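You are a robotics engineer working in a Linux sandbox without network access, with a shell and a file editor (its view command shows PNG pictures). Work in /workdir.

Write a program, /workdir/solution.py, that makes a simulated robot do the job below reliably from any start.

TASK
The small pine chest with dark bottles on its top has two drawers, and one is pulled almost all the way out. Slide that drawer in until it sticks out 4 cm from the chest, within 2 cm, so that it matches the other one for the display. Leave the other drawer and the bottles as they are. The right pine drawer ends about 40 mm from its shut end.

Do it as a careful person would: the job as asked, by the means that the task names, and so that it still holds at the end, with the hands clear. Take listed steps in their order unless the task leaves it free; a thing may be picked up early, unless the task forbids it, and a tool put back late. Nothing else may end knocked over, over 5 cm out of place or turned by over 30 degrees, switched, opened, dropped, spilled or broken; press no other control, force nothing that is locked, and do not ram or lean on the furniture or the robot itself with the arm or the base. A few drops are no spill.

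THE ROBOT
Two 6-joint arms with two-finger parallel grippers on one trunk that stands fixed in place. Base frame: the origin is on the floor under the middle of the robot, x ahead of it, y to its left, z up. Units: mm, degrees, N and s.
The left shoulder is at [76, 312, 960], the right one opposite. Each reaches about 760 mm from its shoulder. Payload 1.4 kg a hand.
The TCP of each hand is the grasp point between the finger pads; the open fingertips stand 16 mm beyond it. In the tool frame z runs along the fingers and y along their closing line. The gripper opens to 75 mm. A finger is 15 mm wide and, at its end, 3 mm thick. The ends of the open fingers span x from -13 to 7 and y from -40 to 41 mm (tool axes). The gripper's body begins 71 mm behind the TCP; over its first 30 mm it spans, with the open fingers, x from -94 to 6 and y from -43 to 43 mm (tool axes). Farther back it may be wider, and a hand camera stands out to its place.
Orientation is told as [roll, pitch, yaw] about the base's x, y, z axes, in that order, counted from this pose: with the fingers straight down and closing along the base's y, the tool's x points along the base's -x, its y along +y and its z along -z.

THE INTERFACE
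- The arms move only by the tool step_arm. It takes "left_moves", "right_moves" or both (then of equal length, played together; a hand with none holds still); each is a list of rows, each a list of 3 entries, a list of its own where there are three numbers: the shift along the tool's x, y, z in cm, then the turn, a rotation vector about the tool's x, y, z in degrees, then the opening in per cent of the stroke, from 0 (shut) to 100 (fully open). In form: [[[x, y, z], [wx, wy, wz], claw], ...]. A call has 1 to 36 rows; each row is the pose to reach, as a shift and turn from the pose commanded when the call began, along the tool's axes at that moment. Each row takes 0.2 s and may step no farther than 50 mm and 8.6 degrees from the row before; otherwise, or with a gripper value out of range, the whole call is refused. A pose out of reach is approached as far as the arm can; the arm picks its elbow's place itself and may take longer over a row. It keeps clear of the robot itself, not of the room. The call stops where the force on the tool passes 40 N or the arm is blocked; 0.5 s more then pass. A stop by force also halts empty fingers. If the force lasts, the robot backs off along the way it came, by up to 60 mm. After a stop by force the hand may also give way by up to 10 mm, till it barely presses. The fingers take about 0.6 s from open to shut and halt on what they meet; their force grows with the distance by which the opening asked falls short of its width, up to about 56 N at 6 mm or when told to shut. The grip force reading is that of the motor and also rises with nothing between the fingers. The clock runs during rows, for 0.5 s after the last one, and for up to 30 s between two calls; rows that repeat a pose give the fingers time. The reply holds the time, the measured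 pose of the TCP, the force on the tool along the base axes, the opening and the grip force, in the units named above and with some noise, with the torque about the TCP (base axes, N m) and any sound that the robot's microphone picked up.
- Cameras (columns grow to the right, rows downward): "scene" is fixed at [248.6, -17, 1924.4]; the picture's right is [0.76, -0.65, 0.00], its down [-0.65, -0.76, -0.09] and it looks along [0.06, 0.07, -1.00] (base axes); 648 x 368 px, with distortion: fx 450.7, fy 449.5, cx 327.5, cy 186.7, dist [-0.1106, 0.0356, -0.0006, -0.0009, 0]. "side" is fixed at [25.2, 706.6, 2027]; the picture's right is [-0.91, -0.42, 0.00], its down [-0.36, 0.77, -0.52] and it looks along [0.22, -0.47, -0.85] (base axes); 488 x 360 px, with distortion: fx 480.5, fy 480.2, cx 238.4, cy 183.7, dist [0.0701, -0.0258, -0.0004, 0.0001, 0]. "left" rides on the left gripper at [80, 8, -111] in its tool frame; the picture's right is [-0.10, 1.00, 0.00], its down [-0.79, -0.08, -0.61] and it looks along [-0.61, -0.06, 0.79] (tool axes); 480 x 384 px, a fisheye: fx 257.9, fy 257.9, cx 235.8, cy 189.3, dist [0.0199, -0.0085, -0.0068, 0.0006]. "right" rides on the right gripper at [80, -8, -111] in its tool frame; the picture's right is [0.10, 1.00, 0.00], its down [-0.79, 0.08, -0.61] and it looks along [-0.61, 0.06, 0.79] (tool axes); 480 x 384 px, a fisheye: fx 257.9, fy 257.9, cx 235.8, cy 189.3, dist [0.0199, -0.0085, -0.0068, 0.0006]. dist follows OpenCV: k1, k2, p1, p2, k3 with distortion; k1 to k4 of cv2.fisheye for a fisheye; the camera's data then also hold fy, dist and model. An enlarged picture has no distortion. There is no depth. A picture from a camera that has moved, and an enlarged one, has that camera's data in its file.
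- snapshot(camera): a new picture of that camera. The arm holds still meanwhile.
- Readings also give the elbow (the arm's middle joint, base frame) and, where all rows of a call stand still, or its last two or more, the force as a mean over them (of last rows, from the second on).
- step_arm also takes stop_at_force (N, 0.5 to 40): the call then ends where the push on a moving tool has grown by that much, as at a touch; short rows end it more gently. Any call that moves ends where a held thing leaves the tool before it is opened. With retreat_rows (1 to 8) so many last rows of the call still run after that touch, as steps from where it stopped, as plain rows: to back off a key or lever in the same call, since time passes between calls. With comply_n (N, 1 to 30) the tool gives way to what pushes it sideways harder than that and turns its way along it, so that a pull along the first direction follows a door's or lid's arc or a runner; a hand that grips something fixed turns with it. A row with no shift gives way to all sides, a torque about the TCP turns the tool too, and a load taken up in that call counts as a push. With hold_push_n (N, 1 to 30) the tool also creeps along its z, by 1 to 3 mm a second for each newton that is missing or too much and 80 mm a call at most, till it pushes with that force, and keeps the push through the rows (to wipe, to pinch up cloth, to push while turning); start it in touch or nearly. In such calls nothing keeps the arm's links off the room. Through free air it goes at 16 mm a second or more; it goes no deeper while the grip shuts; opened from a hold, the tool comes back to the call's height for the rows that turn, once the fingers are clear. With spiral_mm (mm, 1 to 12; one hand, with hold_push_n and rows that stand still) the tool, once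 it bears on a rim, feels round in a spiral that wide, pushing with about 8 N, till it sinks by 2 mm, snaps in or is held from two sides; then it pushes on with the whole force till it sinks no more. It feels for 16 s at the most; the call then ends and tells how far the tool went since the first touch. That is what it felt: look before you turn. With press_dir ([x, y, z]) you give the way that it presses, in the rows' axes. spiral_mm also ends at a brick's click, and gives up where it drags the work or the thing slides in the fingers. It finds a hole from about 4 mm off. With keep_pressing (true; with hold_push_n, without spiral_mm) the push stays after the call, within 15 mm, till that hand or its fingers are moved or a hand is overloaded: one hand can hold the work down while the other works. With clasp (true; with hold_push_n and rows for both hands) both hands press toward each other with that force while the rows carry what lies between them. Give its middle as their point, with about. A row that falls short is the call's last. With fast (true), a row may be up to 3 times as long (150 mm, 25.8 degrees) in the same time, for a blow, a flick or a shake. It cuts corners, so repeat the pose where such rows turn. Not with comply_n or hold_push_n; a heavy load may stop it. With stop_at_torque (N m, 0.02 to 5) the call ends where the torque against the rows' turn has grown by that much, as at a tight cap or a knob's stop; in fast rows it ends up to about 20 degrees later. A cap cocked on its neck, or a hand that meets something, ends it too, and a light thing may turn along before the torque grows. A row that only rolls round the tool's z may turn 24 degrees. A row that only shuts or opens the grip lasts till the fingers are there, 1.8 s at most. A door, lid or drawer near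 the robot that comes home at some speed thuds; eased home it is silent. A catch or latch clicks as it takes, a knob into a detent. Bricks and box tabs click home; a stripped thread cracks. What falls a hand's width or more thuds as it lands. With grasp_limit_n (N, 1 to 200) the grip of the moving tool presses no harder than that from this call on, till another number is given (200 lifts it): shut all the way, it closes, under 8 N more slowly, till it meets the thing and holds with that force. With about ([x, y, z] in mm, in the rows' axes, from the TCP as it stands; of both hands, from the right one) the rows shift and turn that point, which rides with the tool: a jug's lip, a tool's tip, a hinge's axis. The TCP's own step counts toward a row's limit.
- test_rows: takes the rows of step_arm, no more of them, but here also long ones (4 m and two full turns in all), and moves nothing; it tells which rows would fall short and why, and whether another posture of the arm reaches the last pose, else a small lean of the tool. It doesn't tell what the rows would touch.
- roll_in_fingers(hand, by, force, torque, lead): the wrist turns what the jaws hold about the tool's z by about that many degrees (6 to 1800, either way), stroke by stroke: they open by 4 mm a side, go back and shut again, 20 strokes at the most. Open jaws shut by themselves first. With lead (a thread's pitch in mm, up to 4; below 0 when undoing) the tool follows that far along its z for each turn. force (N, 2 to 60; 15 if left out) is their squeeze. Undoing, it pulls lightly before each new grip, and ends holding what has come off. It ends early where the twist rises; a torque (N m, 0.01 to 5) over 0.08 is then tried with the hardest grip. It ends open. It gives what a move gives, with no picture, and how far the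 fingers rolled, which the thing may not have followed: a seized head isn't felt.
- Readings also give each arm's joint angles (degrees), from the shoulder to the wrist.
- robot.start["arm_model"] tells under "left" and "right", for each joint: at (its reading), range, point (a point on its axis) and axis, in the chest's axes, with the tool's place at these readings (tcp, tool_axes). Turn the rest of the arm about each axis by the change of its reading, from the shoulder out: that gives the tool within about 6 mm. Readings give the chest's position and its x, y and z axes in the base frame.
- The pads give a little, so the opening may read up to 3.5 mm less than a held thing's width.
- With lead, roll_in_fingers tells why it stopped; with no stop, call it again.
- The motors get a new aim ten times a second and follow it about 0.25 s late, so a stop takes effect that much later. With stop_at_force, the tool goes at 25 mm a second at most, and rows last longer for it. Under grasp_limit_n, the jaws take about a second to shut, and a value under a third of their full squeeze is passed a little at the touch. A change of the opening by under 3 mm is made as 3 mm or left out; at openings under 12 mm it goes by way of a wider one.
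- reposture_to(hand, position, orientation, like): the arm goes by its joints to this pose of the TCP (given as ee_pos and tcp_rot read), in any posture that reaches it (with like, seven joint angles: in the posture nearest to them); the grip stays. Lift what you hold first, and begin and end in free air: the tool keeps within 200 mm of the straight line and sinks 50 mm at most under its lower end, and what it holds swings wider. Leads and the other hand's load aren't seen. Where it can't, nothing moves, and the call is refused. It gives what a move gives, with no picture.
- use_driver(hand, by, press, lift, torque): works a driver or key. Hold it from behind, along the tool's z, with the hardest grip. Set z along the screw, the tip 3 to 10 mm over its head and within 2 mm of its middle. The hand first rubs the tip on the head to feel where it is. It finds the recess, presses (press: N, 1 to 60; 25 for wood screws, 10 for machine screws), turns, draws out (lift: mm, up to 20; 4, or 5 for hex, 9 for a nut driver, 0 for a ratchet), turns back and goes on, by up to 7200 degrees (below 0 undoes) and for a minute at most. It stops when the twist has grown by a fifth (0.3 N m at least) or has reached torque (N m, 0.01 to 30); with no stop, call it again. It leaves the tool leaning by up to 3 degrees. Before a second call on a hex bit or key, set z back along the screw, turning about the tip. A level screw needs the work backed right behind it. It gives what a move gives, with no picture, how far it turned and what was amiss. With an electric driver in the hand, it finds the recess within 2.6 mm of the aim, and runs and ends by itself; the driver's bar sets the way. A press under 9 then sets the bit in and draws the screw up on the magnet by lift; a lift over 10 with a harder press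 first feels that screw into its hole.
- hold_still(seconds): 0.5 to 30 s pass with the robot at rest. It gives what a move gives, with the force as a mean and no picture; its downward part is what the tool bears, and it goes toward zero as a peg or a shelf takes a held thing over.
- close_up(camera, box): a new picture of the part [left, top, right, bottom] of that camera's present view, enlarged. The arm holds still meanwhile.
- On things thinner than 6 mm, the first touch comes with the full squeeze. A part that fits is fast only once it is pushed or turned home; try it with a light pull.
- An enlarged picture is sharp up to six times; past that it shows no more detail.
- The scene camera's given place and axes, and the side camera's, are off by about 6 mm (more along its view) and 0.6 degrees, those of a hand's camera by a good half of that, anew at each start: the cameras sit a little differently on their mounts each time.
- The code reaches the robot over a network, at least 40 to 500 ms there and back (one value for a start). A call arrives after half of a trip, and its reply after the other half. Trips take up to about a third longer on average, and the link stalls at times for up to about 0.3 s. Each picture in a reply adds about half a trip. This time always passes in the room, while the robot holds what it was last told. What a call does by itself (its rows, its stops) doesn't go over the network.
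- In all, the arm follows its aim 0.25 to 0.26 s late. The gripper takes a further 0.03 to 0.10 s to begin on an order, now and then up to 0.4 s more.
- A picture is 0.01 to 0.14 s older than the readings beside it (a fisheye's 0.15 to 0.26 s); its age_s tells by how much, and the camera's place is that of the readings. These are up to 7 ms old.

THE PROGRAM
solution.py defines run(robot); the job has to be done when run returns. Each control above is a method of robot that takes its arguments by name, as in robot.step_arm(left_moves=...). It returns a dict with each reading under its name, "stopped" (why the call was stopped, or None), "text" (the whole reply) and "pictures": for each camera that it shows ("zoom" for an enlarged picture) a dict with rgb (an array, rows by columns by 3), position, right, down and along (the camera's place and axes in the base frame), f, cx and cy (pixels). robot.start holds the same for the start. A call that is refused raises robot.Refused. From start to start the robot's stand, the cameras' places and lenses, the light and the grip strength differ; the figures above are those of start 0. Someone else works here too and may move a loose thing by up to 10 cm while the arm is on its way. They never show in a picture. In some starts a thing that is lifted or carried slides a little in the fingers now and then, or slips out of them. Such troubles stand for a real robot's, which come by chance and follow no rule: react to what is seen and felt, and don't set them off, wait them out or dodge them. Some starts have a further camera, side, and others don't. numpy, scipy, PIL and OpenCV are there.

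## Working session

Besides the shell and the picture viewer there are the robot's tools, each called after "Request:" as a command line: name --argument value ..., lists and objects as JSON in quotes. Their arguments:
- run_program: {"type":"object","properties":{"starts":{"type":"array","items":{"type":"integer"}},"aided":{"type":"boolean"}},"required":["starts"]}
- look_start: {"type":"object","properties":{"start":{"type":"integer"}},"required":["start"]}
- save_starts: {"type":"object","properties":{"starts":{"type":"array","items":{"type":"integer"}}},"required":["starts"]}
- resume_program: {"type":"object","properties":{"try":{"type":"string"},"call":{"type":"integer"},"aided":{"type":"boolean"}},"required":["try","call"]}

Start 0 reads:
t: 0.0
left_ee_pos: [237.3, 463.4, 1034.6]
left_tcp_rot: [0.7, -0.1, 0.3]
left_ft_force: [0.7, 0.2, -0.7]
left_torque: [0.03, 0.01, 0.01]
left_grip_width: 74.9
left_finger_force: 0.1
left_joint angles: [-36.2, 1.3, 0.0, 90.8, 87.4, 90.5, -35.9]
left_elbow: [81.1, 314.8, 1223.8]
right_ee_pos: [379.4, -406.9, 884.2]
right_tcp_rot: [0.3, -0.3, 0.5]
right_ft_force: [0.5, 1.0, -0.5]
right_torque: [-0.01, 0.0, 0.0]
right_grip_width: 74.9
right_finger_force: 0.1
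right_joint angles: [-16.5, 26.1, 0.0, 94.3, 59.4, 89.6, -17.0]
right_elbow: [191.0, -339.1, 1197.0]
chest position: [0.2, 0.1, 960.1]
chest axes: [[1.0, 0.0, 0.0], [0.0, 1.0, 0.0], [0.0, 0.0, 1.0]]
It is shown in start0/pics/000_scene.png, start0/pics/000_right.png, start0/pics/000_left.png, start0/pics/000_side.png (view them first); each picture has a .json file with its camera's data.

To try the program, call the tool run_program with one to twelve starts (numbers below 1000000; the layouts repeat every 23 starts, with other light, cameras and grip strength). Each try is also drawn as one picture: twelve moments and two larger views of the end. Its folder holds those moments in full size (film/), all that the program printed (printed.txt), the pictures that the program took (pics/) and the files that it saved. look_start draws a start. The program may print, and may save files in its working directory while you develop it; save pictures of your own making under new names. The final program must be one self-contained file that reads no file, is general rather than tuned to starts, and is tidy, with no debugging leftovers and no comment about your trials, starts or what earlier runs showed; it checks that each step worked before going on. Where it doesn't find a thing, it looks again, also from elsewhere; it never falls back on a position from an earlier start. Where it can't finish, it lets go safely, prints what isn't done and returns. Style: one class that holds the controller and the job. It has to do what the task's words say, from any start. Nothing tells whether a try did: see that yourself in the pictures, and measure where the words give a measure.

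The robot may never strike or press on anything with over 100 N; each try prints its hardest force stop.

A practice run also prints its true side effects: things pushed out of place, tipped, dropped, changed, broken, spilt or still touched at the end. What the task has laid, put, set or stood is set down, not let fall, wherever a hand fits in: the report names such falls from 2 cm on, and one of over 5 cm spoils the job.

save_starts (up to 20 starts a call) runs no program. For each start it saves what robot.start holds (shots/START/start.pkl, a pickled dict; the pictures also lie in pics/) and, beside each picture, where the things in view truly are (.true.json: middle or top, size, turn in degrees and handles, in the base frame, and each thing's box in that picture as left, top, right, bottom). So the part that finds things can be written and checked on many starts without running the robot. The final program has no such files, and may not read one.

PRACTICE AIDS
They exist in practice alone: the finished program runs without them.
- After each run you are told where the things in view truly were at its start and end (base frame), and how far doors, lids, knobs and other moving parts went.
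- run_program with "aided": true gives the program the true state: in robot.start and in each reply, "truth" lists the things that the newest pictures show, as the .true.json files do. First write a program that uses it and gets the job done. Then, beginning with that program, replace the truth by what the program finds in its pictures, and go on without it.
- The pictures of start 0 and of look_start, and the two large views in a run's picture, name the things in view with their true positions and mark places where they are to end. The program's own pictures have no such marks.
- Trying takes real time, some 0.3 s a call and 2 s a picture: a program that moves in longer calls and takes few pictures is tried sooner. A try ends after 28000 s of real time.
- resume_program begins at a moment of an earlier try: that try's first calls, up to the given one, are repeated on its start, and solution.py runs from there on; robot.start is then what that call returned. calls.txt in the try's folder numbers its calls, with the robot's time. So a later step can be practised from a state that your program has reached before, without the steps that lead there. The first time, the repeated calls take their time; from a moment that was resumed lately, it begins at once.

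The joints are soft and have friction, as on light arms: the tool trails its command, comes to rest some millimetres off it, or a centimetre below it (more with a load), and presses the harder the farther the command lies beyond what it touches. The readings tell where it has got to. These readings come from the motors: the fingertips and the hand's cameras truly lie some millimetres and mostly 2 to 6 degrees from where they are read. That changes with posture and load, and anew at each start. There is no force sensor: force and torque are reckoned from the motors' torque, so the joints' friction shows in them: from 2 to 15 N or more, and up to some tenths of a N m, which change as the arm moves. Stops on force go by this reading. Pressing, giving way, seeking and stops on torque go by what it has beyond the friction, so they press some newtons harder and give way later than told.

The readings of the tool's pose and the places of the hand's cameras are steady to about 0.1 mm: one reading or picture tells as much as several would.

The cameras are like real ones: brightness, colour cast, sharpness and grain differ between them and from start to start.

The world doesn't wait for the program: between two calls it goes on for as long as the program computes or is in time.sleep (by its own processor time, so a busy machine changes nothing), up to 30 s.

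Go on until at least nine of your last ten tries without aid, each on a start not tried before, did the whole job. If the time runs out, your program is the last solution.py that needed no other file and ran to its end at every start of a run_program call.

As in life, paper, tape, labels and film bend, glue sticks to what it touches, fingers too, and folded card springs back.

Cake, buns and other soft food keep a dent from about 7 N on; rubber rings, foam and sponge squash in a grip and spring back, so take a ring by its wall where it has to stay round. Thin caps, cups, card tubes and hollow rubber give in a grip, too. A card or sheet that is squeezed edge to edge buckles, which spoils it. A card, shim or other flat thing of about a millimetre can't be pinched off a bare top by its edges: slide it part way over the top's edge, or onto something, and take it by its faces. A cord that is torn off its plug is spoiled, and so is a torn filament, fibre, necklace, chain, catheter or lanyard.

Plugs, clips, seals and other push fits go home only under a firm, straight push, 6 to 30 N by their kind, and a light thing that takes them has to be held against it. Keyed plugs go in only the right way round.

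```bash
cd /workdir; ls -laR . | head -50; cat start0/pics/*.json
```

```text
.:
total 16
drwxr-xr-x  4 agent agent 4096 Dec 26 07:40 .
drwxr-xr-x 22 root  root  4096 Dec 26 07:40 ..
drwxr-xr-x  2 agent agent 4096 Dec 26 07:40 pics
drwxr-xr-x  3 agent agent 4096 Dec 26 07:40 start0

./pics:
total 8
drwxr-xr-x 2 agent agent 4096 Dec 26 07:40 .
drwxr-xr-x 4 agent agent 4096 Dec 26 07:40 ..

./start0:
total 12
drwxr-xr-x 3 agent agent 4096 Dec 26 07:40 .
drwxr-xr-x 4 agent agent 4096 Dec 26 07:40 ..
drwxr-xr-x 2 agent agent 4096 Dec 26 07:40 pics

./start0/pics:
total 1196
drwxr-xr-x 2 agent agent   4096 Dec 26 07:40 .
drwxr-xr-x 3 agent agent   4096 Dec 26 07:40 ..
-rw-r--r-- 1 agent agent    272 Jan  1  1970 000_left.json
-rw-r--r-- 1 agent agent 237063 Jan  1  1970 000_left.png
-rw-r--r-- 1 agent agent    273 Jan  1  1970 000_right.json
-rw-r--r-- 1 agent agent 222549 Jan  1  1970 000_right.png
-rw-r--r-- 1 agent agent    275 Jan  1  1970 000_scene.json
-rw-r--r-- 1 agent agent 413342 Jan  1  1970 000_scene.png
-rw-r--r-- 1 agent agent    275 Jan  1  1970 000_side.json
-rw-r--r-- 1 agent agent 323259 Jan  1  1970 000_side.png
{"position": [156.4, 468.4, 1146.9], "right": [0.0918, 0.9957, 0.0121], "down": [0.7858, -0.0799, 0.6134], "along": [0.6117, -0.0468, -0.7897], "f": 257.9, "cx": 235.8, "cy": 189.3, "fy": 257.9, "dist": [0.0199, -0.0085, -0.0068, 0.0006], "model": "fisheye", "age_s": 0.2}{"position": [298.9, -415.5, 994.0], "right": [-0.1063, 0.9943, 0.0037], "down": [0.7827, 0.0814, 0.6171], "along": [0.6133, 0.0686, -0.7869], "f": 257.9, "cx": 235.8, "cy": 189.3, "fy": 257.9, "dist": [0.0199, -0.0085, -0.0068, 0.0006], "model": "fisheye", "age_s": 0.224}{"position": [248.6, -17.0, 1924.4], "right": [0.7586, -0.6515, 0.0], "down": [-0.6489, -0.7556, -0.0895], "along":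 [0.0583, 0.0679, -0.996], "f": 450.7, "cx": 327.5, "cy": 186.7, "fy": 449.5, "dist": [-0.1106, 0.0356, -0.0006, -0.0009, 0], "model": "radial", "age_s": 0.127}{"position": [25.2, 706.6, 2027.0], "right": [-0.9067, -0.4217, 0.0], "down": [-0.3594, 0.7726, -0.5234], "along": [0.2207, -0.4745, -0.8521], "f": 480.5, "cx": 238.4, "cy": 183.7, "fy": 480.2, "dist": [0.0701, -0.0258, -0.0004, 0.0001, 0], "model": "radial", "age_s": 0.101}
```

View /workdir/start0/pics/000_scene.png

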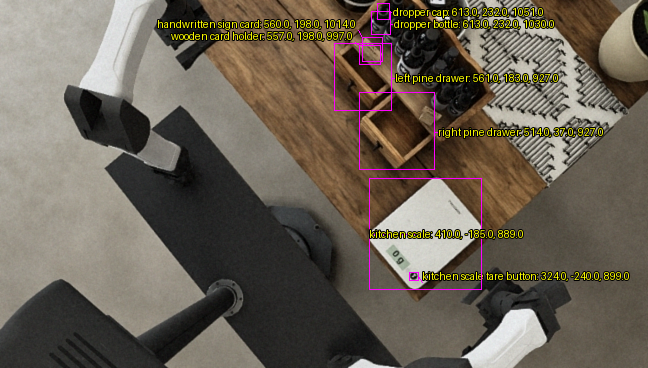

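View /workdir/start0/pics/000_right.png

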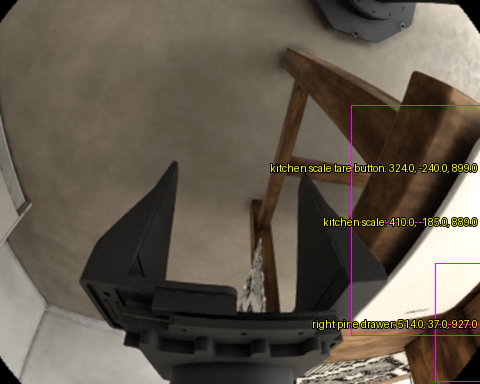

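View /workdir/start0/pics/000_left.png

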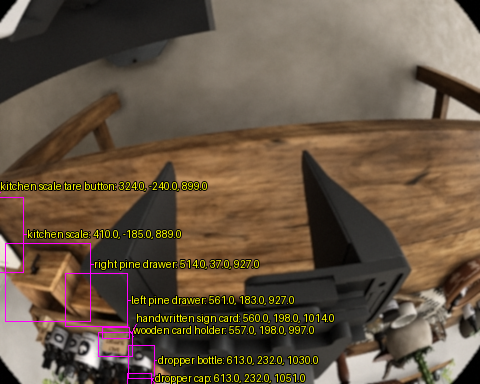

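View /workdir/start0/pics/000_side.png

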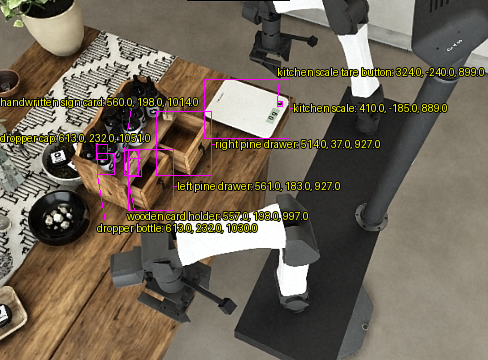

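Request:
save_starts --starts '[0,1,2,3,4,5,6,7,8,9,10,11]'

```text
shots/0: start.pkl, pics/000_scene.true.json, pics/000_right.true.json, pics/000_left.true.json, pics/000_side.true.json
shots/1: start.pkl, pics/000_scene.true.json, pics/000_right.true.json, pics/000_left.true.json, pics/000_side.true.json
shots/2: start.pkl, pics/000_scene.true.json, pics/000_right.true.json, pics/000_left.true.json, pics/000_side.true.json
shots/3: start.pkl, pics/000_scene.true.json, pics/000_right.true.json, pics/000_left.true.json, pics/000_side.true.json
shots/4: start.pkl, pics/000_scene.true.json, pics/000_right.true.json, pics/000_left.true.json, pics/000_side.true.json
shots/5: start.pkl, pics/000_scene.true.json, pics/000_right.true.json, pics/000_left.true.json, pics/000_side.true.json
shots/6: start.pkl, pics/000_scene.true.json, pics/000_right.true.json, pics/000_left.true.json, pics/000_side.true.json
shots/7: start.pkl, pics/000_scene.true.json, pics/000_right.true.json, pics/000_left.true.json, pics/000_side.true.json
shots/8: start.pkl, pics/000_scene.true.json, pics/000_right.true.json, pics/000_left.true.json, pics/000_side.true.json
shots/9: start.pkl, pics/000_scene.true.json, pics/000_right.true.json, pics/000_left.true.json, pics/000_side.true.json
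shots/10: start.pkl, pics/000_scene.true.json, pics/000_right.true.json, pics/000_left.true.json, pics/000_side.true.json
shots/11: start.pkl, pics/000_scene.true.json, pics/000_right.true.json, pics/000_left.true.json, pics/000_side.true.json
```

```bash
cd /workdir; ls -R shots/0 shots/1; cat shots/0/pics/000_scene.true.json; echo; python3 -c "
import pickle
s=pickle.load(open('shots/0/start.pkl','rb'))
for k,v in s.items():
    if k=='pictures':
        for c,p in v.items(): print(c,{a:(b.shape if a=='rgb' else b) for a,b in p.items()})
    else: print(k,repr(v))
"; nproc; python3 -V; pip list 2>/dev/null
```

```text
shots/0:
pics
start.pkl

shots/0/pics:
000_left.json
000_left.png
000_left.true.json
000_right.json
000_right.png
000_right.true.json
000_scene.json
000_scene.png
000_scene.true.json
000_side.json
000_side.png
000_side.true.json

shots/1:
pics
start.pkl

shots/1/pics:
000_left.json
000_left.png
000_left.true.json
000_right.json
000_right.png
000_right.true.json
000_scene.json
000_scene.png
000_scene.true.json
000_side.json
000_side.png
000_side.true.json
{"time_s": 0.0, "things": [{"name": "right pine drawer", "centre": [514.0, 37.0, 927.0], "handles": [[442.0, 37.0, 930.0]], "moves": "slides", "axis": [-1.0, 0.0, 0.0], "now": 90.0, "shut_open": [0.0, 100.0], "box": [359, 92, 434, 169]}, {"name": "kitchen scale tare button", "centre": [324.0, -240.0, 899.0], "handles": [[324.0, -240.0, 901.0]], "moves": "slides", "axis": [0.0, 0.0, -1.0], "now": -0.0, "shut_open": [0.0, 2.0], "box": [409, 272, 418, 280]}, {"name": "kitchen scale", "centre": [410.0, -185.0, 889.0], "size": [170.0, 220.0, 18.0], "yaw": -90.0, "tilt": 0, "foot_top_z": [880.0, 898.0], "box": [369, 178, 481, 289]}, {"name": "wooden card holder", "centre": [557.0, 198.0, 997.0], "size": [52.0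, 12.0, 7.0], "yaw": -88.0, "tilt": 0, "foot_top_z": [993.0, 1000.0], "box": [359, 45, 380, 64]}, {"name": "handwritten sign card", "centre": [560.0, 198.0, 1014.0], "size": [52.0, 1.0, 36.0], "yaw": -88.0, "tilt": 9, "foot_top_z": [996.0, 1032.0], "box": [362, 37, 382, 61]}, {"name": "left pine drawer", "centre": [561.0, 183.0, 927.0], "handles": [[489.0, 183.0, 930.0]], "moves": "slides", "axis": [-1.0, 0.0, 0.0], "now": 43.0, "shut_open": [0.0, 100.0], "box": [334, 43, 391, 110]}, {"name": "dropper bottle", "centre": [613.0, 232.0, 1030.0], "size": [35.0, 35.0, 74.0], "yaw": -85.0, "tilt": 0, "foot_top_z": [993.0, 1067.0], "box": [371, 11, 390, 34]}, {"name": "dropper cap", "centre": [613.0, 232.0, 1051.0], "size": [25.0, 25.0, 94.0], "yaw": -85.0, "tilt": 0, "foot_top_z": [1004.0, 1098.0], "box": [377, 3, 389, 19]}]}
stopped None
text 't: 0.0\nleft_ee_pos: [237.3, 463.4, 1034.6]\nleft_tcp_rot: [0.7, -0.1, 0.3]\nleft_ft_force: [0.7, 0.2, -0.7]\nleft_torque: [0.03, 0.01, 0.01]\nleft_grip_width: 74.9\nleft_finger_force: 0.1\nleft_joint angles: [-36.2, 1.3, 0.0, 90.8, 87.4, 90.5, -35.9]\nleft_elbow: [81.1, 314.8, 1223.8]\nright_ee_pos: [379.4, -406.9, 884.2]\nright_tcp_rot: [0.3, -0.3, 0.5]\nright_ft_force: [0.5, 1.0, -0.5]\nright_torque: [-0.01, 0.0, 0.0]\nright_grip_width: 74.9\nright_finger_force: 0.1\nright_joint angles: [-16.5, 26.1, 0.0, 94.3, 59.4, 89.6, -17.0]\nright_elbow: [191.0, -339.1, 1197.0]\nchest position: [0.2, 0.1, 960.1]\nchest axes: [[1.0, 0.0, 0.0], [0.0, 1.0, 0.0], [0.0, 0.0, 1.0]]'
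t 0.0
left_ee_pos [237.3, 463.4, 1034.6]
left_tcp_rot [0.7, -0.1, 0.3]
left_ft_force [0.7, 0.2, -0.7]
left_torque [0.03, 0.01, 0.01]
left_grip_width 74.9
left_finger_force 0.1
left_joint angles [-36.2, 1.3, 0.0, 90.8, 87.4, 90.5, -35.9]
left_elbow [81.1, 314.8, 1223.8]
right_ee_pos [379.4, -406.9, 884.2]
right_tcp_rot [0.3, -0.3, 0.5]
right_ft_force [0.5, 1.0, -0.5]
right_torque [-0.01, 0.0, 0.0]
right_grip_width 74.9
right_finger_force 0.1
right_joint angles [-16.5, 26.1, 0.0, 94.3, 59.4, 89.6, -17.0]
right_elbow [191.0, -339.1, 1197.0]
chest position [0.2, 0.1, 960.1]
chest axes [[1.0, 0.0, 0.0], [0.0, 1.0, 0.0], [0.0, 0.0, 1.0]]
scene {'position': array([ 248.6,  -17. , 1924.4]), 'right': array([ 0.7586, -0.6515,  0.    ]), 'down': array([-0.6489, -0.7556, -0.0895]), 'along': array([ 0.0583,  0.0679, -0.996 ]), 'f': 450.7, 'cx': 327.5, 'cy': 186.7, 'fy': 449.5, 'dist': array([-0.1106,  0.0356, -0.0006, -0.0009,  0.    ]), 'model': 'radial', 'age_s': 0.127, 'rgb': (368, 648, 3)}
right {'position': array([ 298.9, -415.5,  994. ]), 'right': array([-0.1063,  0.9943,  0.0037]), 'down': array([0.7827, 0.0814, 0.6171]), 'along': array([ 0.6133,  0.0686, -0.7869]), 'f': 257.9, 'cx': 235.8, 'cy': 189.3, 'fy': 257.9, 'dist': array([ 0.0199, -0.0085, -0.0068,  0.0006]), 'model': 'fisheye', 'age_s': 0.224, 'rgb': (384, 480, 3)}
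left {'position': array([ 156.4,  468.4, 1146.9]), 'right': array([0.0918, 0.9957, 0.0121]), 'down': array([ 0.7858, -0.0799,  0.6134]), 'along': array([ 0.6117, -0.0468, -0.7897]), 'f': 257.9, 'cx': 235.8, 'cy': 189.3, 'fy': 257.9, 'dist': array([ 0.0199, -0.0085, -0.0068,  0.0006]), 'model': 'fisheye', 'age_s': 0.2, 'rgb': (384, 480, 3)}
side {'position': array([  25.2,  706.6, 2027. ]), 'right': array([-0.9067, -0.4217,  0.    ]), 'down': array([-0.3594,  0.7726, -0.5234]), 'along': array([ 0.2207, -0.4745, -0.8521]), 'f': 480.5, 'cx': 238.4, 'cy': 183.7, 'fy': 480.2, 'dist': array([ 0.0701, -0.0258, -0.0004,  0.0001,  0.    ]), 'model': 'radial', 'age_s': 0.101, 'rgb': (360, 488, 3)}
arm_model {'left': {'at': [-36.19, 1.31, 0.0, 90.76, 87.44, 90.52, -35.88], 'range': [[-148.0, 173.0], [-88.0, 118.0], [0.0, 0.0], [2.0, 175.0], [-88.0, 88.0], [2.0, 178.0], [-118.0, 118.0]], 'point': [[60.0, 300.0, -40.9], [76.2, 311.8, 0.0], [76.2, 311.8, 0.0], [81.0, 315.3, 263.9], [280.4, 461.2, 315.1], [312.7, 484.9, 241.4], [280.9, 462.0, 205.8]], 'axis': [[0.0, 0.0, -1.0], [-0.5904, 0.8071, 0.0], [0.0, 0.0, 0.0], [-0.5904, 0.8071, 0.0], [-0.5904, 0.8071, 0.0], [0.807, 0.5904, 0.0087], [-0.0017, -0.0124, 0.9999]], 'slides': [False, False, False, False, False, False, False], 'tcp': [237.2, 463.4, 74.7], 'tool_axes': [[-1.0, -0.0055, -0.0018], [-0.0055, 0.9999, 0.0124], [0.0017, 0.0124, -0.9999]]}, 'right': {'at': [-16.49, 26.12, 0.0, 94.31, 59.37, 89.64, -16.96], 'range': [[-148.0, 173.0], [-88.0, 118.0], [0.0, 0.0], [2.0, 175.0], [-88.0, 88.0], [2.0, 178.0], [-118.0, 118.0]], 'point': [[60.0, -300.0, -40.9], [79.2, -305.7, 0.0], [79.2, -305.7, 0.0], [190.6, -338.6, 237.0], [422.3, -407.2, 164.7], [460.4, -418.5, 90.8], [422.7, -407.1, 55.4]], 'axis': [[0.0, 0.0, 1.0], [0.2838, 0.9589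, 0.0], [0.0, 0.0, 0.0], [0.2838, 0.9589, 0.0], [0.2838, 0.9589, 0.0], [-0.9589, 0.2838, -0.0035], [0.0051, 0.005, -1.0]], 'slides': [False, False, False, False, False, False, False], 'tcp': [379.4, -406.9, -75.8], 'tool_axes': [[-1.0, -0.0082, -0.0051], [-0.0082, 1.0, 0.0049], [0.0051, 0.005, -1.0]]}}
2
Python 3.13.15
```

```bash
cd /workdir; python3 -c "
import pickle,json,glob,os
import numpy as np
from PIL import Image
for i in range(12):
    s=pickle.load(open(f'shots/{i}/start.pkl','rb'))
    print(i,list(s['pictures']),s['left_ee_pos'],s['left_tcp_rot'],s['right_ee_pos'],s['right_tcp_rot'],s['chest position'])
    p=s['pictures']['scene']; print('   cam',p['position'],p['along'],p['right'],p['f'],p['rgb'].shape)
    th={}
    for f in glob.glob(f'shots/{i}/pics/*.true.json'):
        for t in json.load(open(f))['things']: th[t['name']]=t
    for n,t in th.items():
        print('     ',n,t['centre'],t.get('handles'),t.get('axis'),t.get('now'),t.get('size'),t.get('yaw'))
ims=[pickle.load(open(f'shots/{i}/start.pkl','rb'))['pictures']['scene']['rgb'] for i in range(12)]
W=Image.new('RGB',(648*3,368*4))
for i,m in enumerate(ims): W.paste(Image.fromarray(m),(648*(i%3),368*(i//3)))
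os.makedirs('v',exist_ok=True)
W.save('v/scenes.png')
"; python3 -c "import cv2,scipy,numpy;print(cv2.__version__,scipy.__version__,numpy.__version__)"
```

```text
0 ['scene', 'right', 'left', 'side'] [237.3, 463.4, 1034.6] [0.7, -0.1, 0.3] [379.4, -406.9, 884.2] [0.3, -0.3, 0.5] [0.2, 0.1, 960.1]
   cam [ 248.6  -17.  1924.4] [ 0.0583  0.0679 -0.996 ] [ 0.7586 -0.6515  0.    ] 450.7 (368, 648, 3)
      right pine drawer [514.0, 37.0, 927.0] [[442.0, 37.0, 930.0]] [-1.0, 0.0, 0.0] 90.0 None None
      kitchen scale tare button [324.0, -240.0, 899.0] [[324.0, -240.0, 901.0]] [0.0, 0.0, -1.0] -0.0 None None
      kitchen scale [410.0, -185.0, 889.0] None None None [170.0, 220.0, 18.0] -90.0
      wooden card holder [557.0, 198.0, 997.0] None None None [52.0, 12.0, 7.0] -88.0
      handwritten sign card [560.0, 198.0, 1014.0] None None None [52.0, 1.0, 36.0] -88.0
      left pine drawer [561.0, 183.0, 927.0] [[489.0, 183.0, 930.0]] [-1.0, 0.0, 0.0] 43.0 None None
      dropper bottle [613.0, 232.0, 1030.0] None None None [35.0, 35.0, 74.0] -85.0
      dropper cap [613.0, 232.0, 1051.0] None None None [25.0, 25.0, 94.0] -85.0
1 ['scene', 'right', 'left', 'side'] [306.4, 299.8, 884.3] [0.3, -0.2, -0.6] [305.4, -299.7, 884.4] [-0.4, 0.1, 0.0] [-0.0, -0.1, 960.1]
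   cam [ 239.4   36.9 1807.8] [ 0.1688  0.0596 -0.9839] [ 0.3327 -0.943   0.    ] 454.5 (368, 648, 3)
      right pine drawer [564.0, -13.0, 927.0] [[492.0, -13.0, 930.0]] [-1.0, 0.0, 0.0] 90.0 None None
      kitchen scale tare button [374.0, -290.0, 899.0] [[374.0, -290.0, 901.0]] [0.0, 0.0, -1.0] -0.0 None None
      kitchen scale [460.0, -235.0, 889.0] None None None [170.0, 220.0, 18.0] -90.0
      left pine drawer [611.0, 133.0, 927.0] [[539.0, 133.0, 930.0]] [-1.0, 0.0, 0.0] 43.0 None None
      wooden card holder [609.0, -38.0, 1005.0] None None None [28.0, 24.0, 24.0] -72.0
      handwritten sign card [609.0, -38.0, 1028.0] None None None [38.0, 1.0, 48.0] -72.0
      dropper bottle [703.0, 182.0, 1030.0] None None None [35.0, 35.0, 74.0] -161.0
      copal resin lump [724.0, 307.0, 909.0] None None None [15.0, 11.0, 19.0] -9.0
      dropper cap [666.0, 145.0, 1051.0] None None None [25.0, 25.0, 94.0] -85.0
2 ['scene', 'right', 'left', 'side'] [236.7, 463.0, 1034.5] [0.6, 0.1, 0.3] [378.6, -409.3, 885.0] [-0.5, -0.2, 0.5] [0.0, -0.0, 960.0]
   cam [ 239.5 -107.2 1919.9] [ 0.0694  0.1443 -0.9871] [ 0.9012 -0.4334  0.    ] 358.4 (368, 648, 3)
      right pine drawer [514.0, -13.0, 927.0] [[442.0, -13.0, 930.0]] [-1.0, 0.0, 0.0] 90.0 None None
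      kitchen scale tare button [324.0, -290.0, 899.0] [[324.0, -290.0, 901.0]] [0.0, 0.0, -1.0] -0.0 None None
      kitchen scale [410.0, -235.0, 889.0] None None None [170.0, 220.0, 18.0] -90.0
      wooden card holder [557.0, 148.0, 997.0] None None None [52.0, 12.0, 7.0] -88.0
      handwritten sign card [560.0, 148.0, 1014.0] None None None [52.0, 1.0, 36.0] -88.0
      dropper bottle [618.0, -61.0, 1030.0] None None None [35.0, 35.0, 74.0] -85.0
3 ['scene', 'right', 'left', 'side'] [236.4, 462.1, 1033.7] [0.3, 0.2, 0.3] [379.0, -407.5, 884.2] [-0.1, -0.1, -0.2] [0.2, 0.1, 960.2]
   cam [  62.5   33.4 1889.6] [ 0.3435  0.0458 -0.9381] [ 0.1321 -0.9912  0.    ] 454.5 (368, 648, 3)
      right pine drawer [514.0, 37.0, 927.0] [[442.0, 37.0, 930.0]] [-1.0, 0.0, 0.0] 90.0 None None
      kitchen scale tare button [324.0, -240.0, 899.0] [[324.0, -240.0, 901.0]] [0.0, 0.0, -1.0] -0.0 None None
      kitchen scale [410.0, -185.0, 889.0] None None None [170.0, 220.0, 18.0] -90.0
      wooden card holder [557.0, 198.0, 997.0] None None None [52.0, 12.0, 7.0] -88.0
      handwritten sign card [560.0, 198.0, 1014.0] None None None [52.0, 1.0, 36.0] -88.0
      dropper bottle [613.0, 232.0, 1030.0] None None None [35.0, 35.0, 74.0] -85.0
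      left pine drawer [561.0, 183.0, 927.0] [[489.0, 183.0, 930.0]] [-1.0, 0.0, 0.0] 43.0 None None
      dropper cap [613.0, 232.0, 1051.0] None None None [25.0, 25.0, 94.0] -85.0
4 ['scene', 'right', 'left', 'side'] [306.7, 300.0, 885.4] [0.3, -0.4, -0.5] [303.3, -299.9, 885.1] [-0.3, 0.5, 0.5] [-0.0, -0.1, 960.0]
   cam [ 532.1  165.  1797.7] [-0.1893 -0.2572 -0.9476] [-0.8054  0.5927  0.    ] 454.5 (368, 648, 3)
      right pine drawer [564.0, -13.0, 927.0] [[492.0, -13.0, 930.0]] [-1.0, 0.0, 0.0] 90.0 None None
      kitchen scale tare button [374.0, -290.0, 899.0] [[374.0, -290.0, 901.0]] [0.0, 0.0, -1.0] -0.0 None None
      kitchen scale [460.0, -235.0, 889.0] None None None [170.0, 220.0, 18.0] -90.0
      left pine drawer [611.0, 133.0, 927.0] [[539.0, 133.0, 930.0]] [-1.0, 0.0, 0.0] 43.0 None None
      wooden card holder [609.0, -38.0, 1005.0] None None None [28.0, 24.0, 24.0] -72.0
      handwritten sign card [609.0, -38.0, 1028.0] None None None [38.0, 1.0, 48.0] -72.0
      dropper bottle [648.0, 70.0, 1041.0] None None None [48.0, 48.0, 96.0] -87.0
      dropper cap [666.0, 145.0, 1051.0] None None None [25.0, 25.0, 94.0] -85.0
      black marble bowl [743.0, 321.0, 903.0] None None None [146.0, 146.0, 45.0] -90.0
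5 ['scene', 'right', 'left', 'side'] [236.6, 463.0, 1034.5] [0.6, 0.1, 0.2] [378.5, -408.9, 884.9] [-0.4, -0.1, 0.6] [-0.1, 0.0, 960.0]
   cam [ 262.7  -11.7 1929.5] [ 0.0432  0.0606 -0.9972] [ 0.8142 -0.5805  0.    ] 413.5 (368, 648, 3)
      right pine drawer [514.0, -13.0, 927.0] [[442.0, -13.0, 930.0]] [-1.0, 0.0, 0.0] 90.0 None None
      kitchen scale tare button [324.0, -290.0, 899.0] [[324.0, -290.0, 901.0]] [0.0, 0.0, -1.0] -0.0 None None
      kitchen scale [410.0, -235.0, 889.0] None None None [170.0, 220.0, 18.0] -90.0
      wooden card holder [557.0, 148.0, 997.0] None None None [52.0, 12.0, 7.0] -88.0
      handwritten sign card [560.0, 148.0, 1014.0] None None None [52.0, 1.0, 36.0] -88.0
      dropper bottle [618.0, -61.0, 1030.0] None None None [35.0, 35.0, 74.0] -85.0
6 ['scene', 'right', 'left', 'side'] [236.9, 462.6, 1034.5] [0.4, 0.0, 0.2] [377.8, -406.3, 884.2] [0.5, 0.0, 0.6] [-0.1, -0.1, 960.1]
   cam [ 182.6   52.9 1919.9] [ 0.1997  0.0164 -0.9797] [ 0.082  -0.9966  0.    ] 454.5 (368, 648, 3)
      right pine drawer [514.0, 37.0, 927.0] [[442.0, 37.0, 930.0]] [-1.0, 0.0, 0.0] 90.0 None None
      kitchen scale tare button [324.0, -240.0, 899.0] [[324.0, -240.0, 901.0]] [0.0, 0.0, -1.0] -0.0 None None
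      kitchen scale [410.0, -185.0, 889.0] None None None [170.0, 220.0, 18.0] -90.0
      wooden card holder [557.0, 198.0, 997.0] None None None [52.0, 12.0, 7.0] -88.0
      handwritten sign card [560.0, 198.0, 1014.0] None None None [52.0, 1.0, 36.0] -88.0
      dropper bottle [613.0, 232.0, 1030.0] None None None [35.0, 35.0, 74.0] -85.0
      left pine drawer [561.0, 183.0, 927.0] [[489.0, 183.0, 930.0]] [-1.0, 0.0, 0.0] 43.0 None None
      dropper cap [613.0, 232.0, 1051.0] None None None [25.0, 25.0, 94.0] -85.0
7 ['scene', 'right', 'left', 'side'] [306.3, 300.0, 885.0] [-0.4, -0.2, 0.0] [308.5, -302.2, 884.6] [-0.3, -0.7, 0.1] [0.1, 0.1, 959.9]
   cam [ 347.3    5.5 1824.4] [ 0.0715 -0.023  -0.9972] [-0.3061 -0.952   0.    ] 454.5 (368, 648, 3)
      right pine drawer [564.0, -13.0, 927.0] [[492.0, -13.0, 930.0]] [-1.0, 0.0, 0.0] 90.0 None None
      kitchen scale tare button [374.0, -290.0, 899.0] [[374.0, -290.0, 901.0]] [0.0, 0.0, -1.0] -0.0 None None
      kitchen scale [460.0, -235.0, 889.0] None None None [170.0, 220.0, 18.0] -90.0
      left pine drawer [611.0, 133.0, 927.0] [[539.0, 133.0, 930.0]] [-1.0, 0.0, 0.0] 43.0 None None
      wooden card holder [609.0, -38.0, 1005.0] None None None [28.0, 24.0, 24.0] -72.0
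      handwritten sign card [609.0, -38.0, 1028.0] None None None [38.0, 1.0, 48.0] -72.0
      dropper bottle [703.0, 182.0, 1030.0] None None None [35.0, 35.0, 74.0] -161.0
      copal resin lump [724.0, 307.0, 909.0] None None None [15.0, 11.0, 19.0] -9.0
      dropper cap [666.0, 145.0, 1051.0] None None None [25.0, 25.0, 94.0] -85.0
8 ['scene', 'right', 'left', 'side'] [236.8, 463.3, 1034.5] [0.6, 0.0, 0.3] [380.7, -409.7, 886.1] [-0.6, -0.7, 0.6] [0.2, -0.0, 959.8]
   cam [ 152.1  -37.2 1909.4] [ 0.1882  0.1026 -0.9768] [ 0.4787 -0.878   0.    ] 454.5 (368, 648, 3)
      right pine drawer [514.0, -13.0, 927.0] [[442.0, -13.0, 930.0]] [-1.0, 0.0, 0.0] 90.0 None None
      kitchen scale tare button [324.0, -290.0, 899.0] [[324.0, -290.0, 901.0]] [0.0, 0.0, -1.0] -0.0 None None
      kitchen scale [410.0, -235.0, 889.0] None None None [170.0, 220.0, 18.0] -90.0
      wooden card holder [557.0, 148.0, 997.0] None None None [52.0, 12.0, 7.0] -88.0
      handwritten sign card [560.0, 148.0, 1014.0] None None None [52.0, 1.0, 36.0] -88.0
      dropper bottle [618.0, -61.0, 1030.0] None None None [35.0, 35.0, 74.0] -85.0
9 ['scene', 'right', 'left', 'side'] [236.2, 462.7, 1034.6] [0.5, 0.2, 0.3] [374.4, -406.1, 884.1] [0.3, 0.9, 0.3] [-0.0, 0.0, 960.1]
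   cam [ 221.3  -13.5 1928. ] [ 0.0808  0.0655 -0.9946] [ 0.6299 -0.7767  0.    ] 454.5 (368, 648, 3)
      right pine drawer [514.0, 37.0, 927.0] [[442.0, 37.0, 930.0]] [-1.0, 0.0, 0.0] 90.0 None None
      kitchen scale tare button [324.0, -240.0, 899.0] [[324.0, -240.0, 901.0]] [0.0, 0.0, -1.0] -0.0 None None
      kitchen scale [410.0, -185.0, 889.0] None None None [170.0, 220.0, 18.0] -90.0
      wooden card holder [557.0, 198.0, 997.0] None None None [52.0, 12.0, 7.0] -88.0
      handwritten sign card [560.0, 198.0, 1014.0] None None None [52.0, 1.0, 36.0] -88.0
      left pine drawer [561.0, 183.0, 927.0] [[489.0, 183.0, 930.0]] [-1.0, 0.0, 0.0] 43.0 None None
      dropper bottle [613.0, 232.0, 1030.0] None None None [35.0, 35.0, 74.0] -85.0
      dropper cap [613.0, 232.0, 1051.0] None None None [25.0, 25.0, 94.0] -85.0
10 ['scene', 'right', 'left', 'side'] [302.5, 300.2, 889.0] [0.0, 0.4, -0.4] [304.8, -301.2, 884.4] [-0.3, 0.2, 0.3] [-0.0, -0.2, 959.9]
   cam [ 439.6  152.8 1811.7] [-0.0728 -0.2957 -0.9525] [-0.971   0.2392  0.    ] 454.5 (368, 648, 3)
      right pine drawer [564.0, -13.0, 927.0] [[492.0, -13.0, 930.0]] [-1.0, 0.0, 0.0] 90.0 None None
      kitchen scale tare button [374.0, -290.0, 899.0] [[374.0, -290.0, 901.0]] [0.0, 0.0, -1.0] -0.0 None None
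      kitchen scale [460.0, -235.0, 889.0] None None None [170.0, 220.0, 18.0] -90.0
      left pine drawer [611.0, 133.0, 927.0] [[539.0, 133.0, 930.0]] [-1.0, 0.0, 0.0] 43.0 None None
      wooden card holder [609.0, -38.0, 1005.0] None None None [28.0, 24.0, 24.0] -72.0
      handwritten sign card [609.0, -38.0, 1028.0] None None None [38.0, 1.0, 48.0] -72.0
      dropper bottle [648.0, 70.0, 1041.0] None None None [48.0, 48.0, 96.0] -87.0
      dropper cap [666.0, 145.0, 1051.0] None None None [25.0, 25.0, 94.0] -85.0
      black marble bowl [743.0, 321.0, 903.0] None None None [146.0, 146.0, 45.0] -90.0
11 ['scene', 'right', 'left', 'side'] [237.2, 462.7, 1034.5] [0.4, -0.1, 0.2] [375.5, -408.6, 885.7] [-0.3, 0.6, 0.5] [-0.0, -0.0, 960.0]
   cam [  14.8   46.3 1871.6] [ 0.4034  0.0221 -0.9148] [ 0.0547 -0.9985  0.    ] 454.5 (368, 648, 3)
      right pine drawer [514.0, -13.0, 927.0] [[442.0, -13.0, 930.0]] [-1.0, 0.0, 0.0] 90.0 None None
      kitchen scale tare button [324.0, -290.0, 899.0] [[324.0, -290.0, 901.0]] [0.0, 0.0, -1.0] -0.0 None None
      kitchen scale [410.0, -235.0, 889.0] None None None [170.0, 220.0, 18.0] -90.0
      wooden card holder [557.0, 148.0, 997.0] None None None [52.0, 12.0, 7.0] -88.0
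      handwritten sign card [560.0, 148.0, 1014.0] None None None [52.0, 1.0, 36.0] -88.0
      dropper bottle [618.0, -61.0, 1030.0] None None None [35.0, 35.0, 74.0] -85.0
4.12.0 1.16.1 2.3.5
```

View /workdir/v/scenes.png

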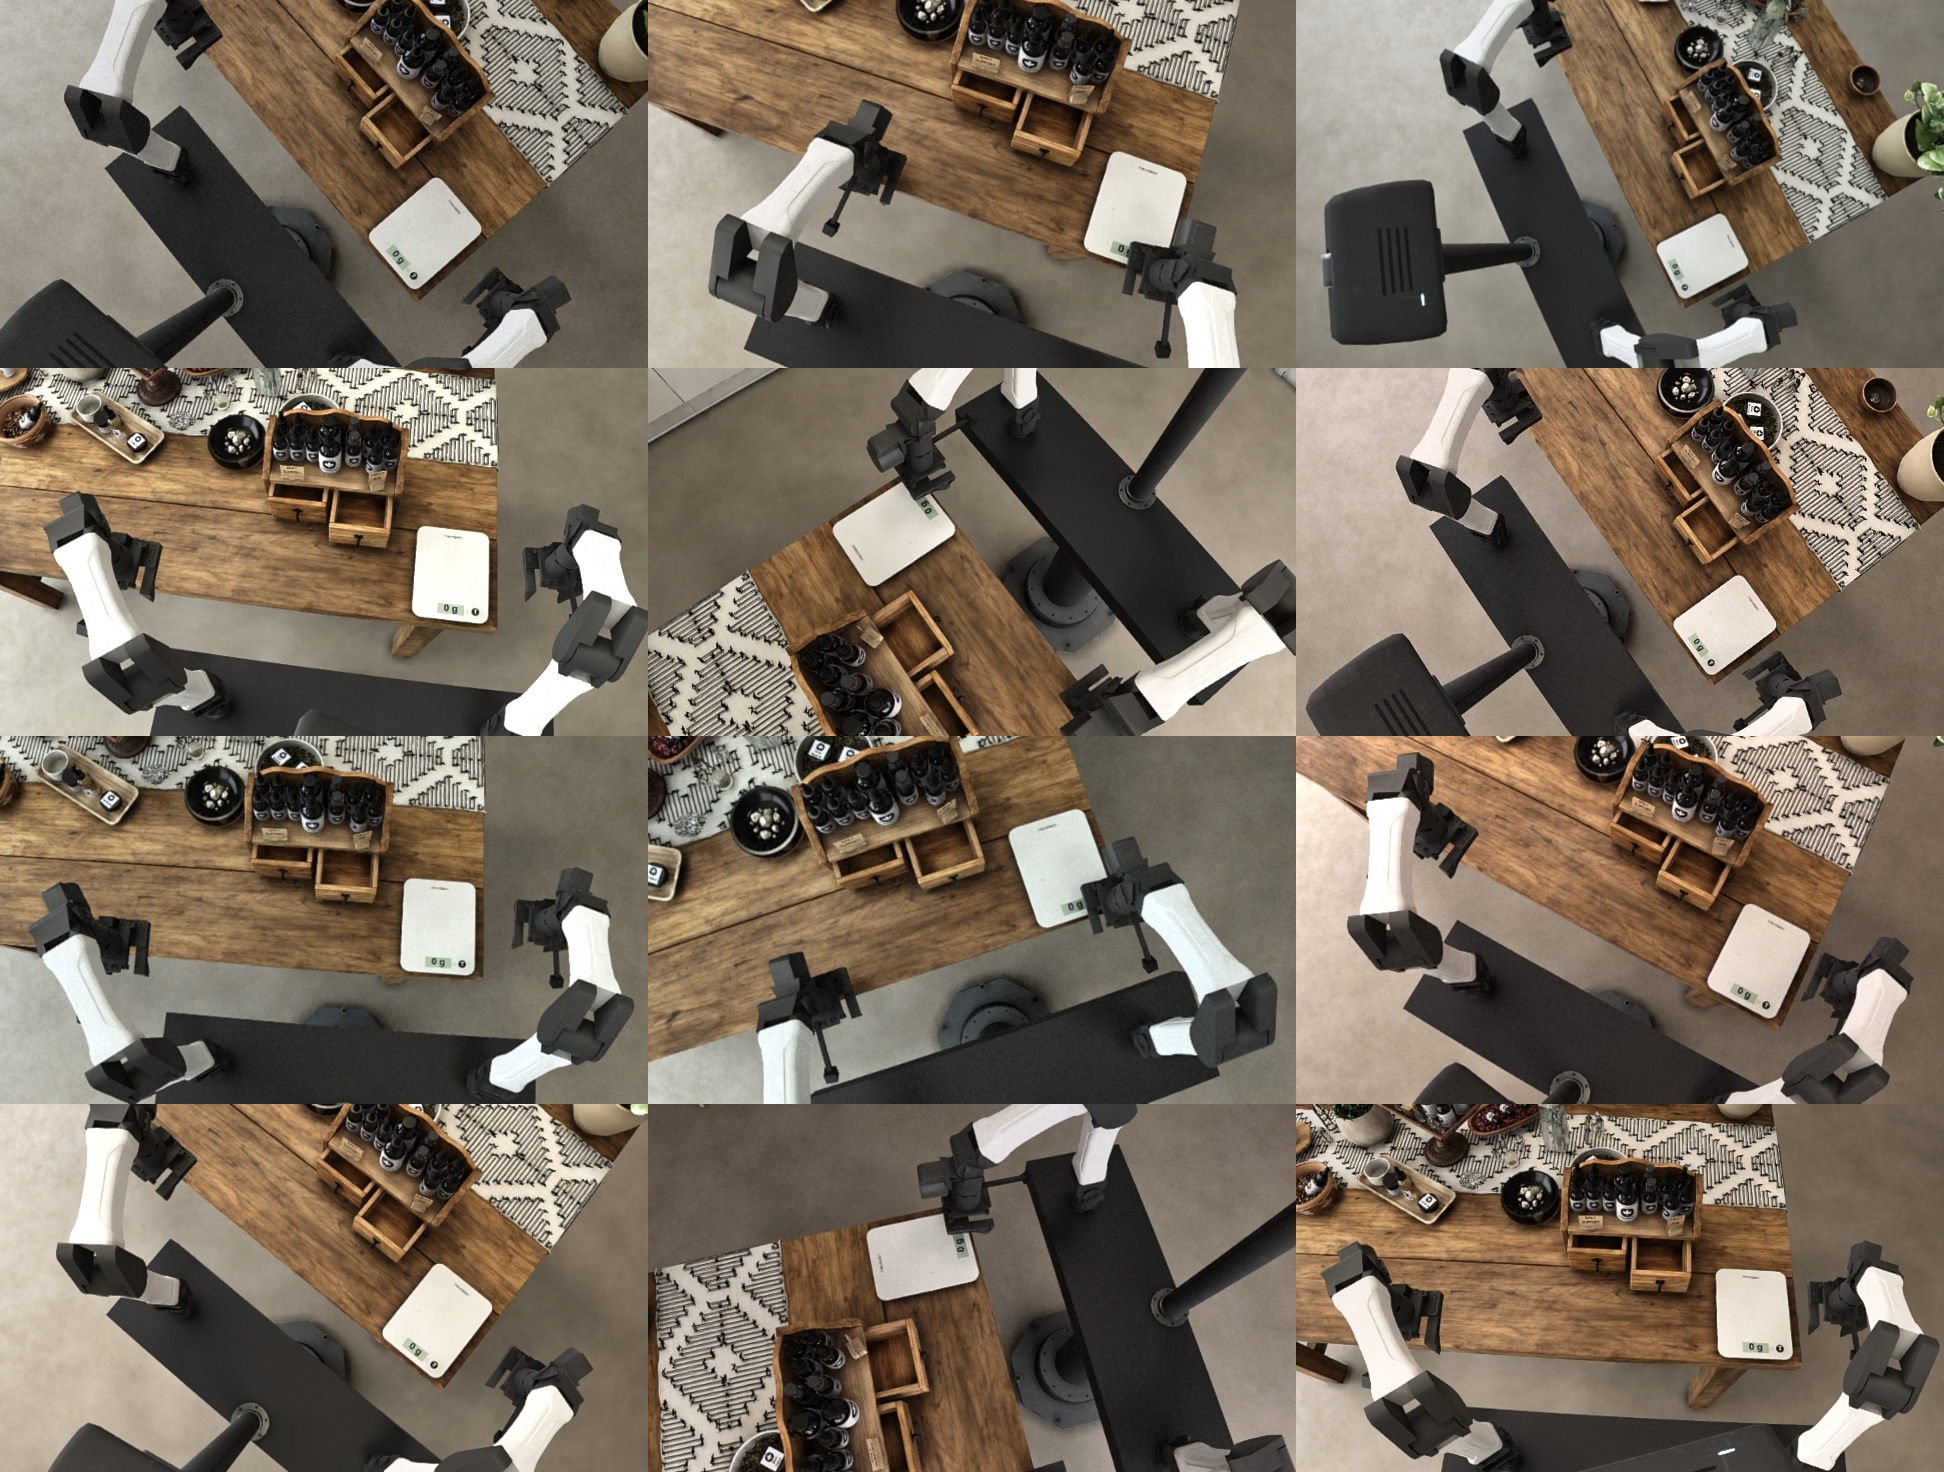

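```bash
cd /workdir; python3 -c "
import pickle,json,glob,os
import numpy as np
from PIL import Image
S=[pickle.load(open(f'shots/{i}/start.pkl','rb')) for i in range(12)]
W=Image.new('RGB',(488*4,360*3))
for i,s in enumerate(S):
    p=s['pictures']['side']; print(i,p['position'],p['along'],p['f'],p['rgb'].shape)
    W.paste(Image.fromarray(p['rgb']),(488*(i%4),360*(i//4)))
W.save('v/sides.png')
W=Image.new('RGB',(1600,800))
W.paste(Image.fromarray(S[3]['pictures']['scene']['rgb'][10:210,230:430]).resize((800,800),Image.BICUBIC),(0,0))
W.paste(Image.fromarray(S[11]['pictures']['scene']['rgb'][20:220,230:430]).resize((800,800),Image.BICUBIC),(800,0))
W.save('v/crop.png')
"
```

```text
0 [  25.2  706.6 2027. ] [ 0.2207 -0.4745 -0.8521] 480.5 (360, 488, 3)
1 [ 263.3 -635.2 1485.4] [ 0.1681  0.8292 -0.5331] 480.5 (360, 488, 3)
2 [  68.1  475.6 1763.6] [ 0.2491 -0.3948 -0.8843] 390.8 (360, 488, 3)
3 [ 295.3 -689.4 1576.6] [ 0.0444  0.6715 -0.7397] 397.6 (360, 488, 3)
4 [  79.9 -463.1 1588.4] [ 0.3326  0.5287 -0.7809] 421.8 (360, 488, 3)
5 [  59.   617.6 1644.9] [ 0.2566 -0.5753 -0.7766] 402.5 (360, 488, 3)
6 [  90.8 -579.5 1649.3] [ 0.2526  0.5785 -0.7756] 395.3 (360, 488, 3)
7 [  13.5  804.2 1745.2] [ 0.3004 -0.6642 -0.6845] 480.5 (360, 488, 3)
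8 [-191.9  582.3 2013.5] [ 0.4096 -0.3944 -0.8226] 480.5 (360, 488, 3)
9 [-129.7  714.5 1967.1] [ 0.3451 -0.4856 -0.8032] 480.5 (360, 488, 3)
10 [ 166.9 -620.6 1468.4] [ 0.257   0.7119 -0.6536] 422.5 (360, 488, 3)
11 [   7.1  677.6 2046.1] [ 0.2213 -0.4561 -0.862 ] 480.5 (360, 488, 3)
```

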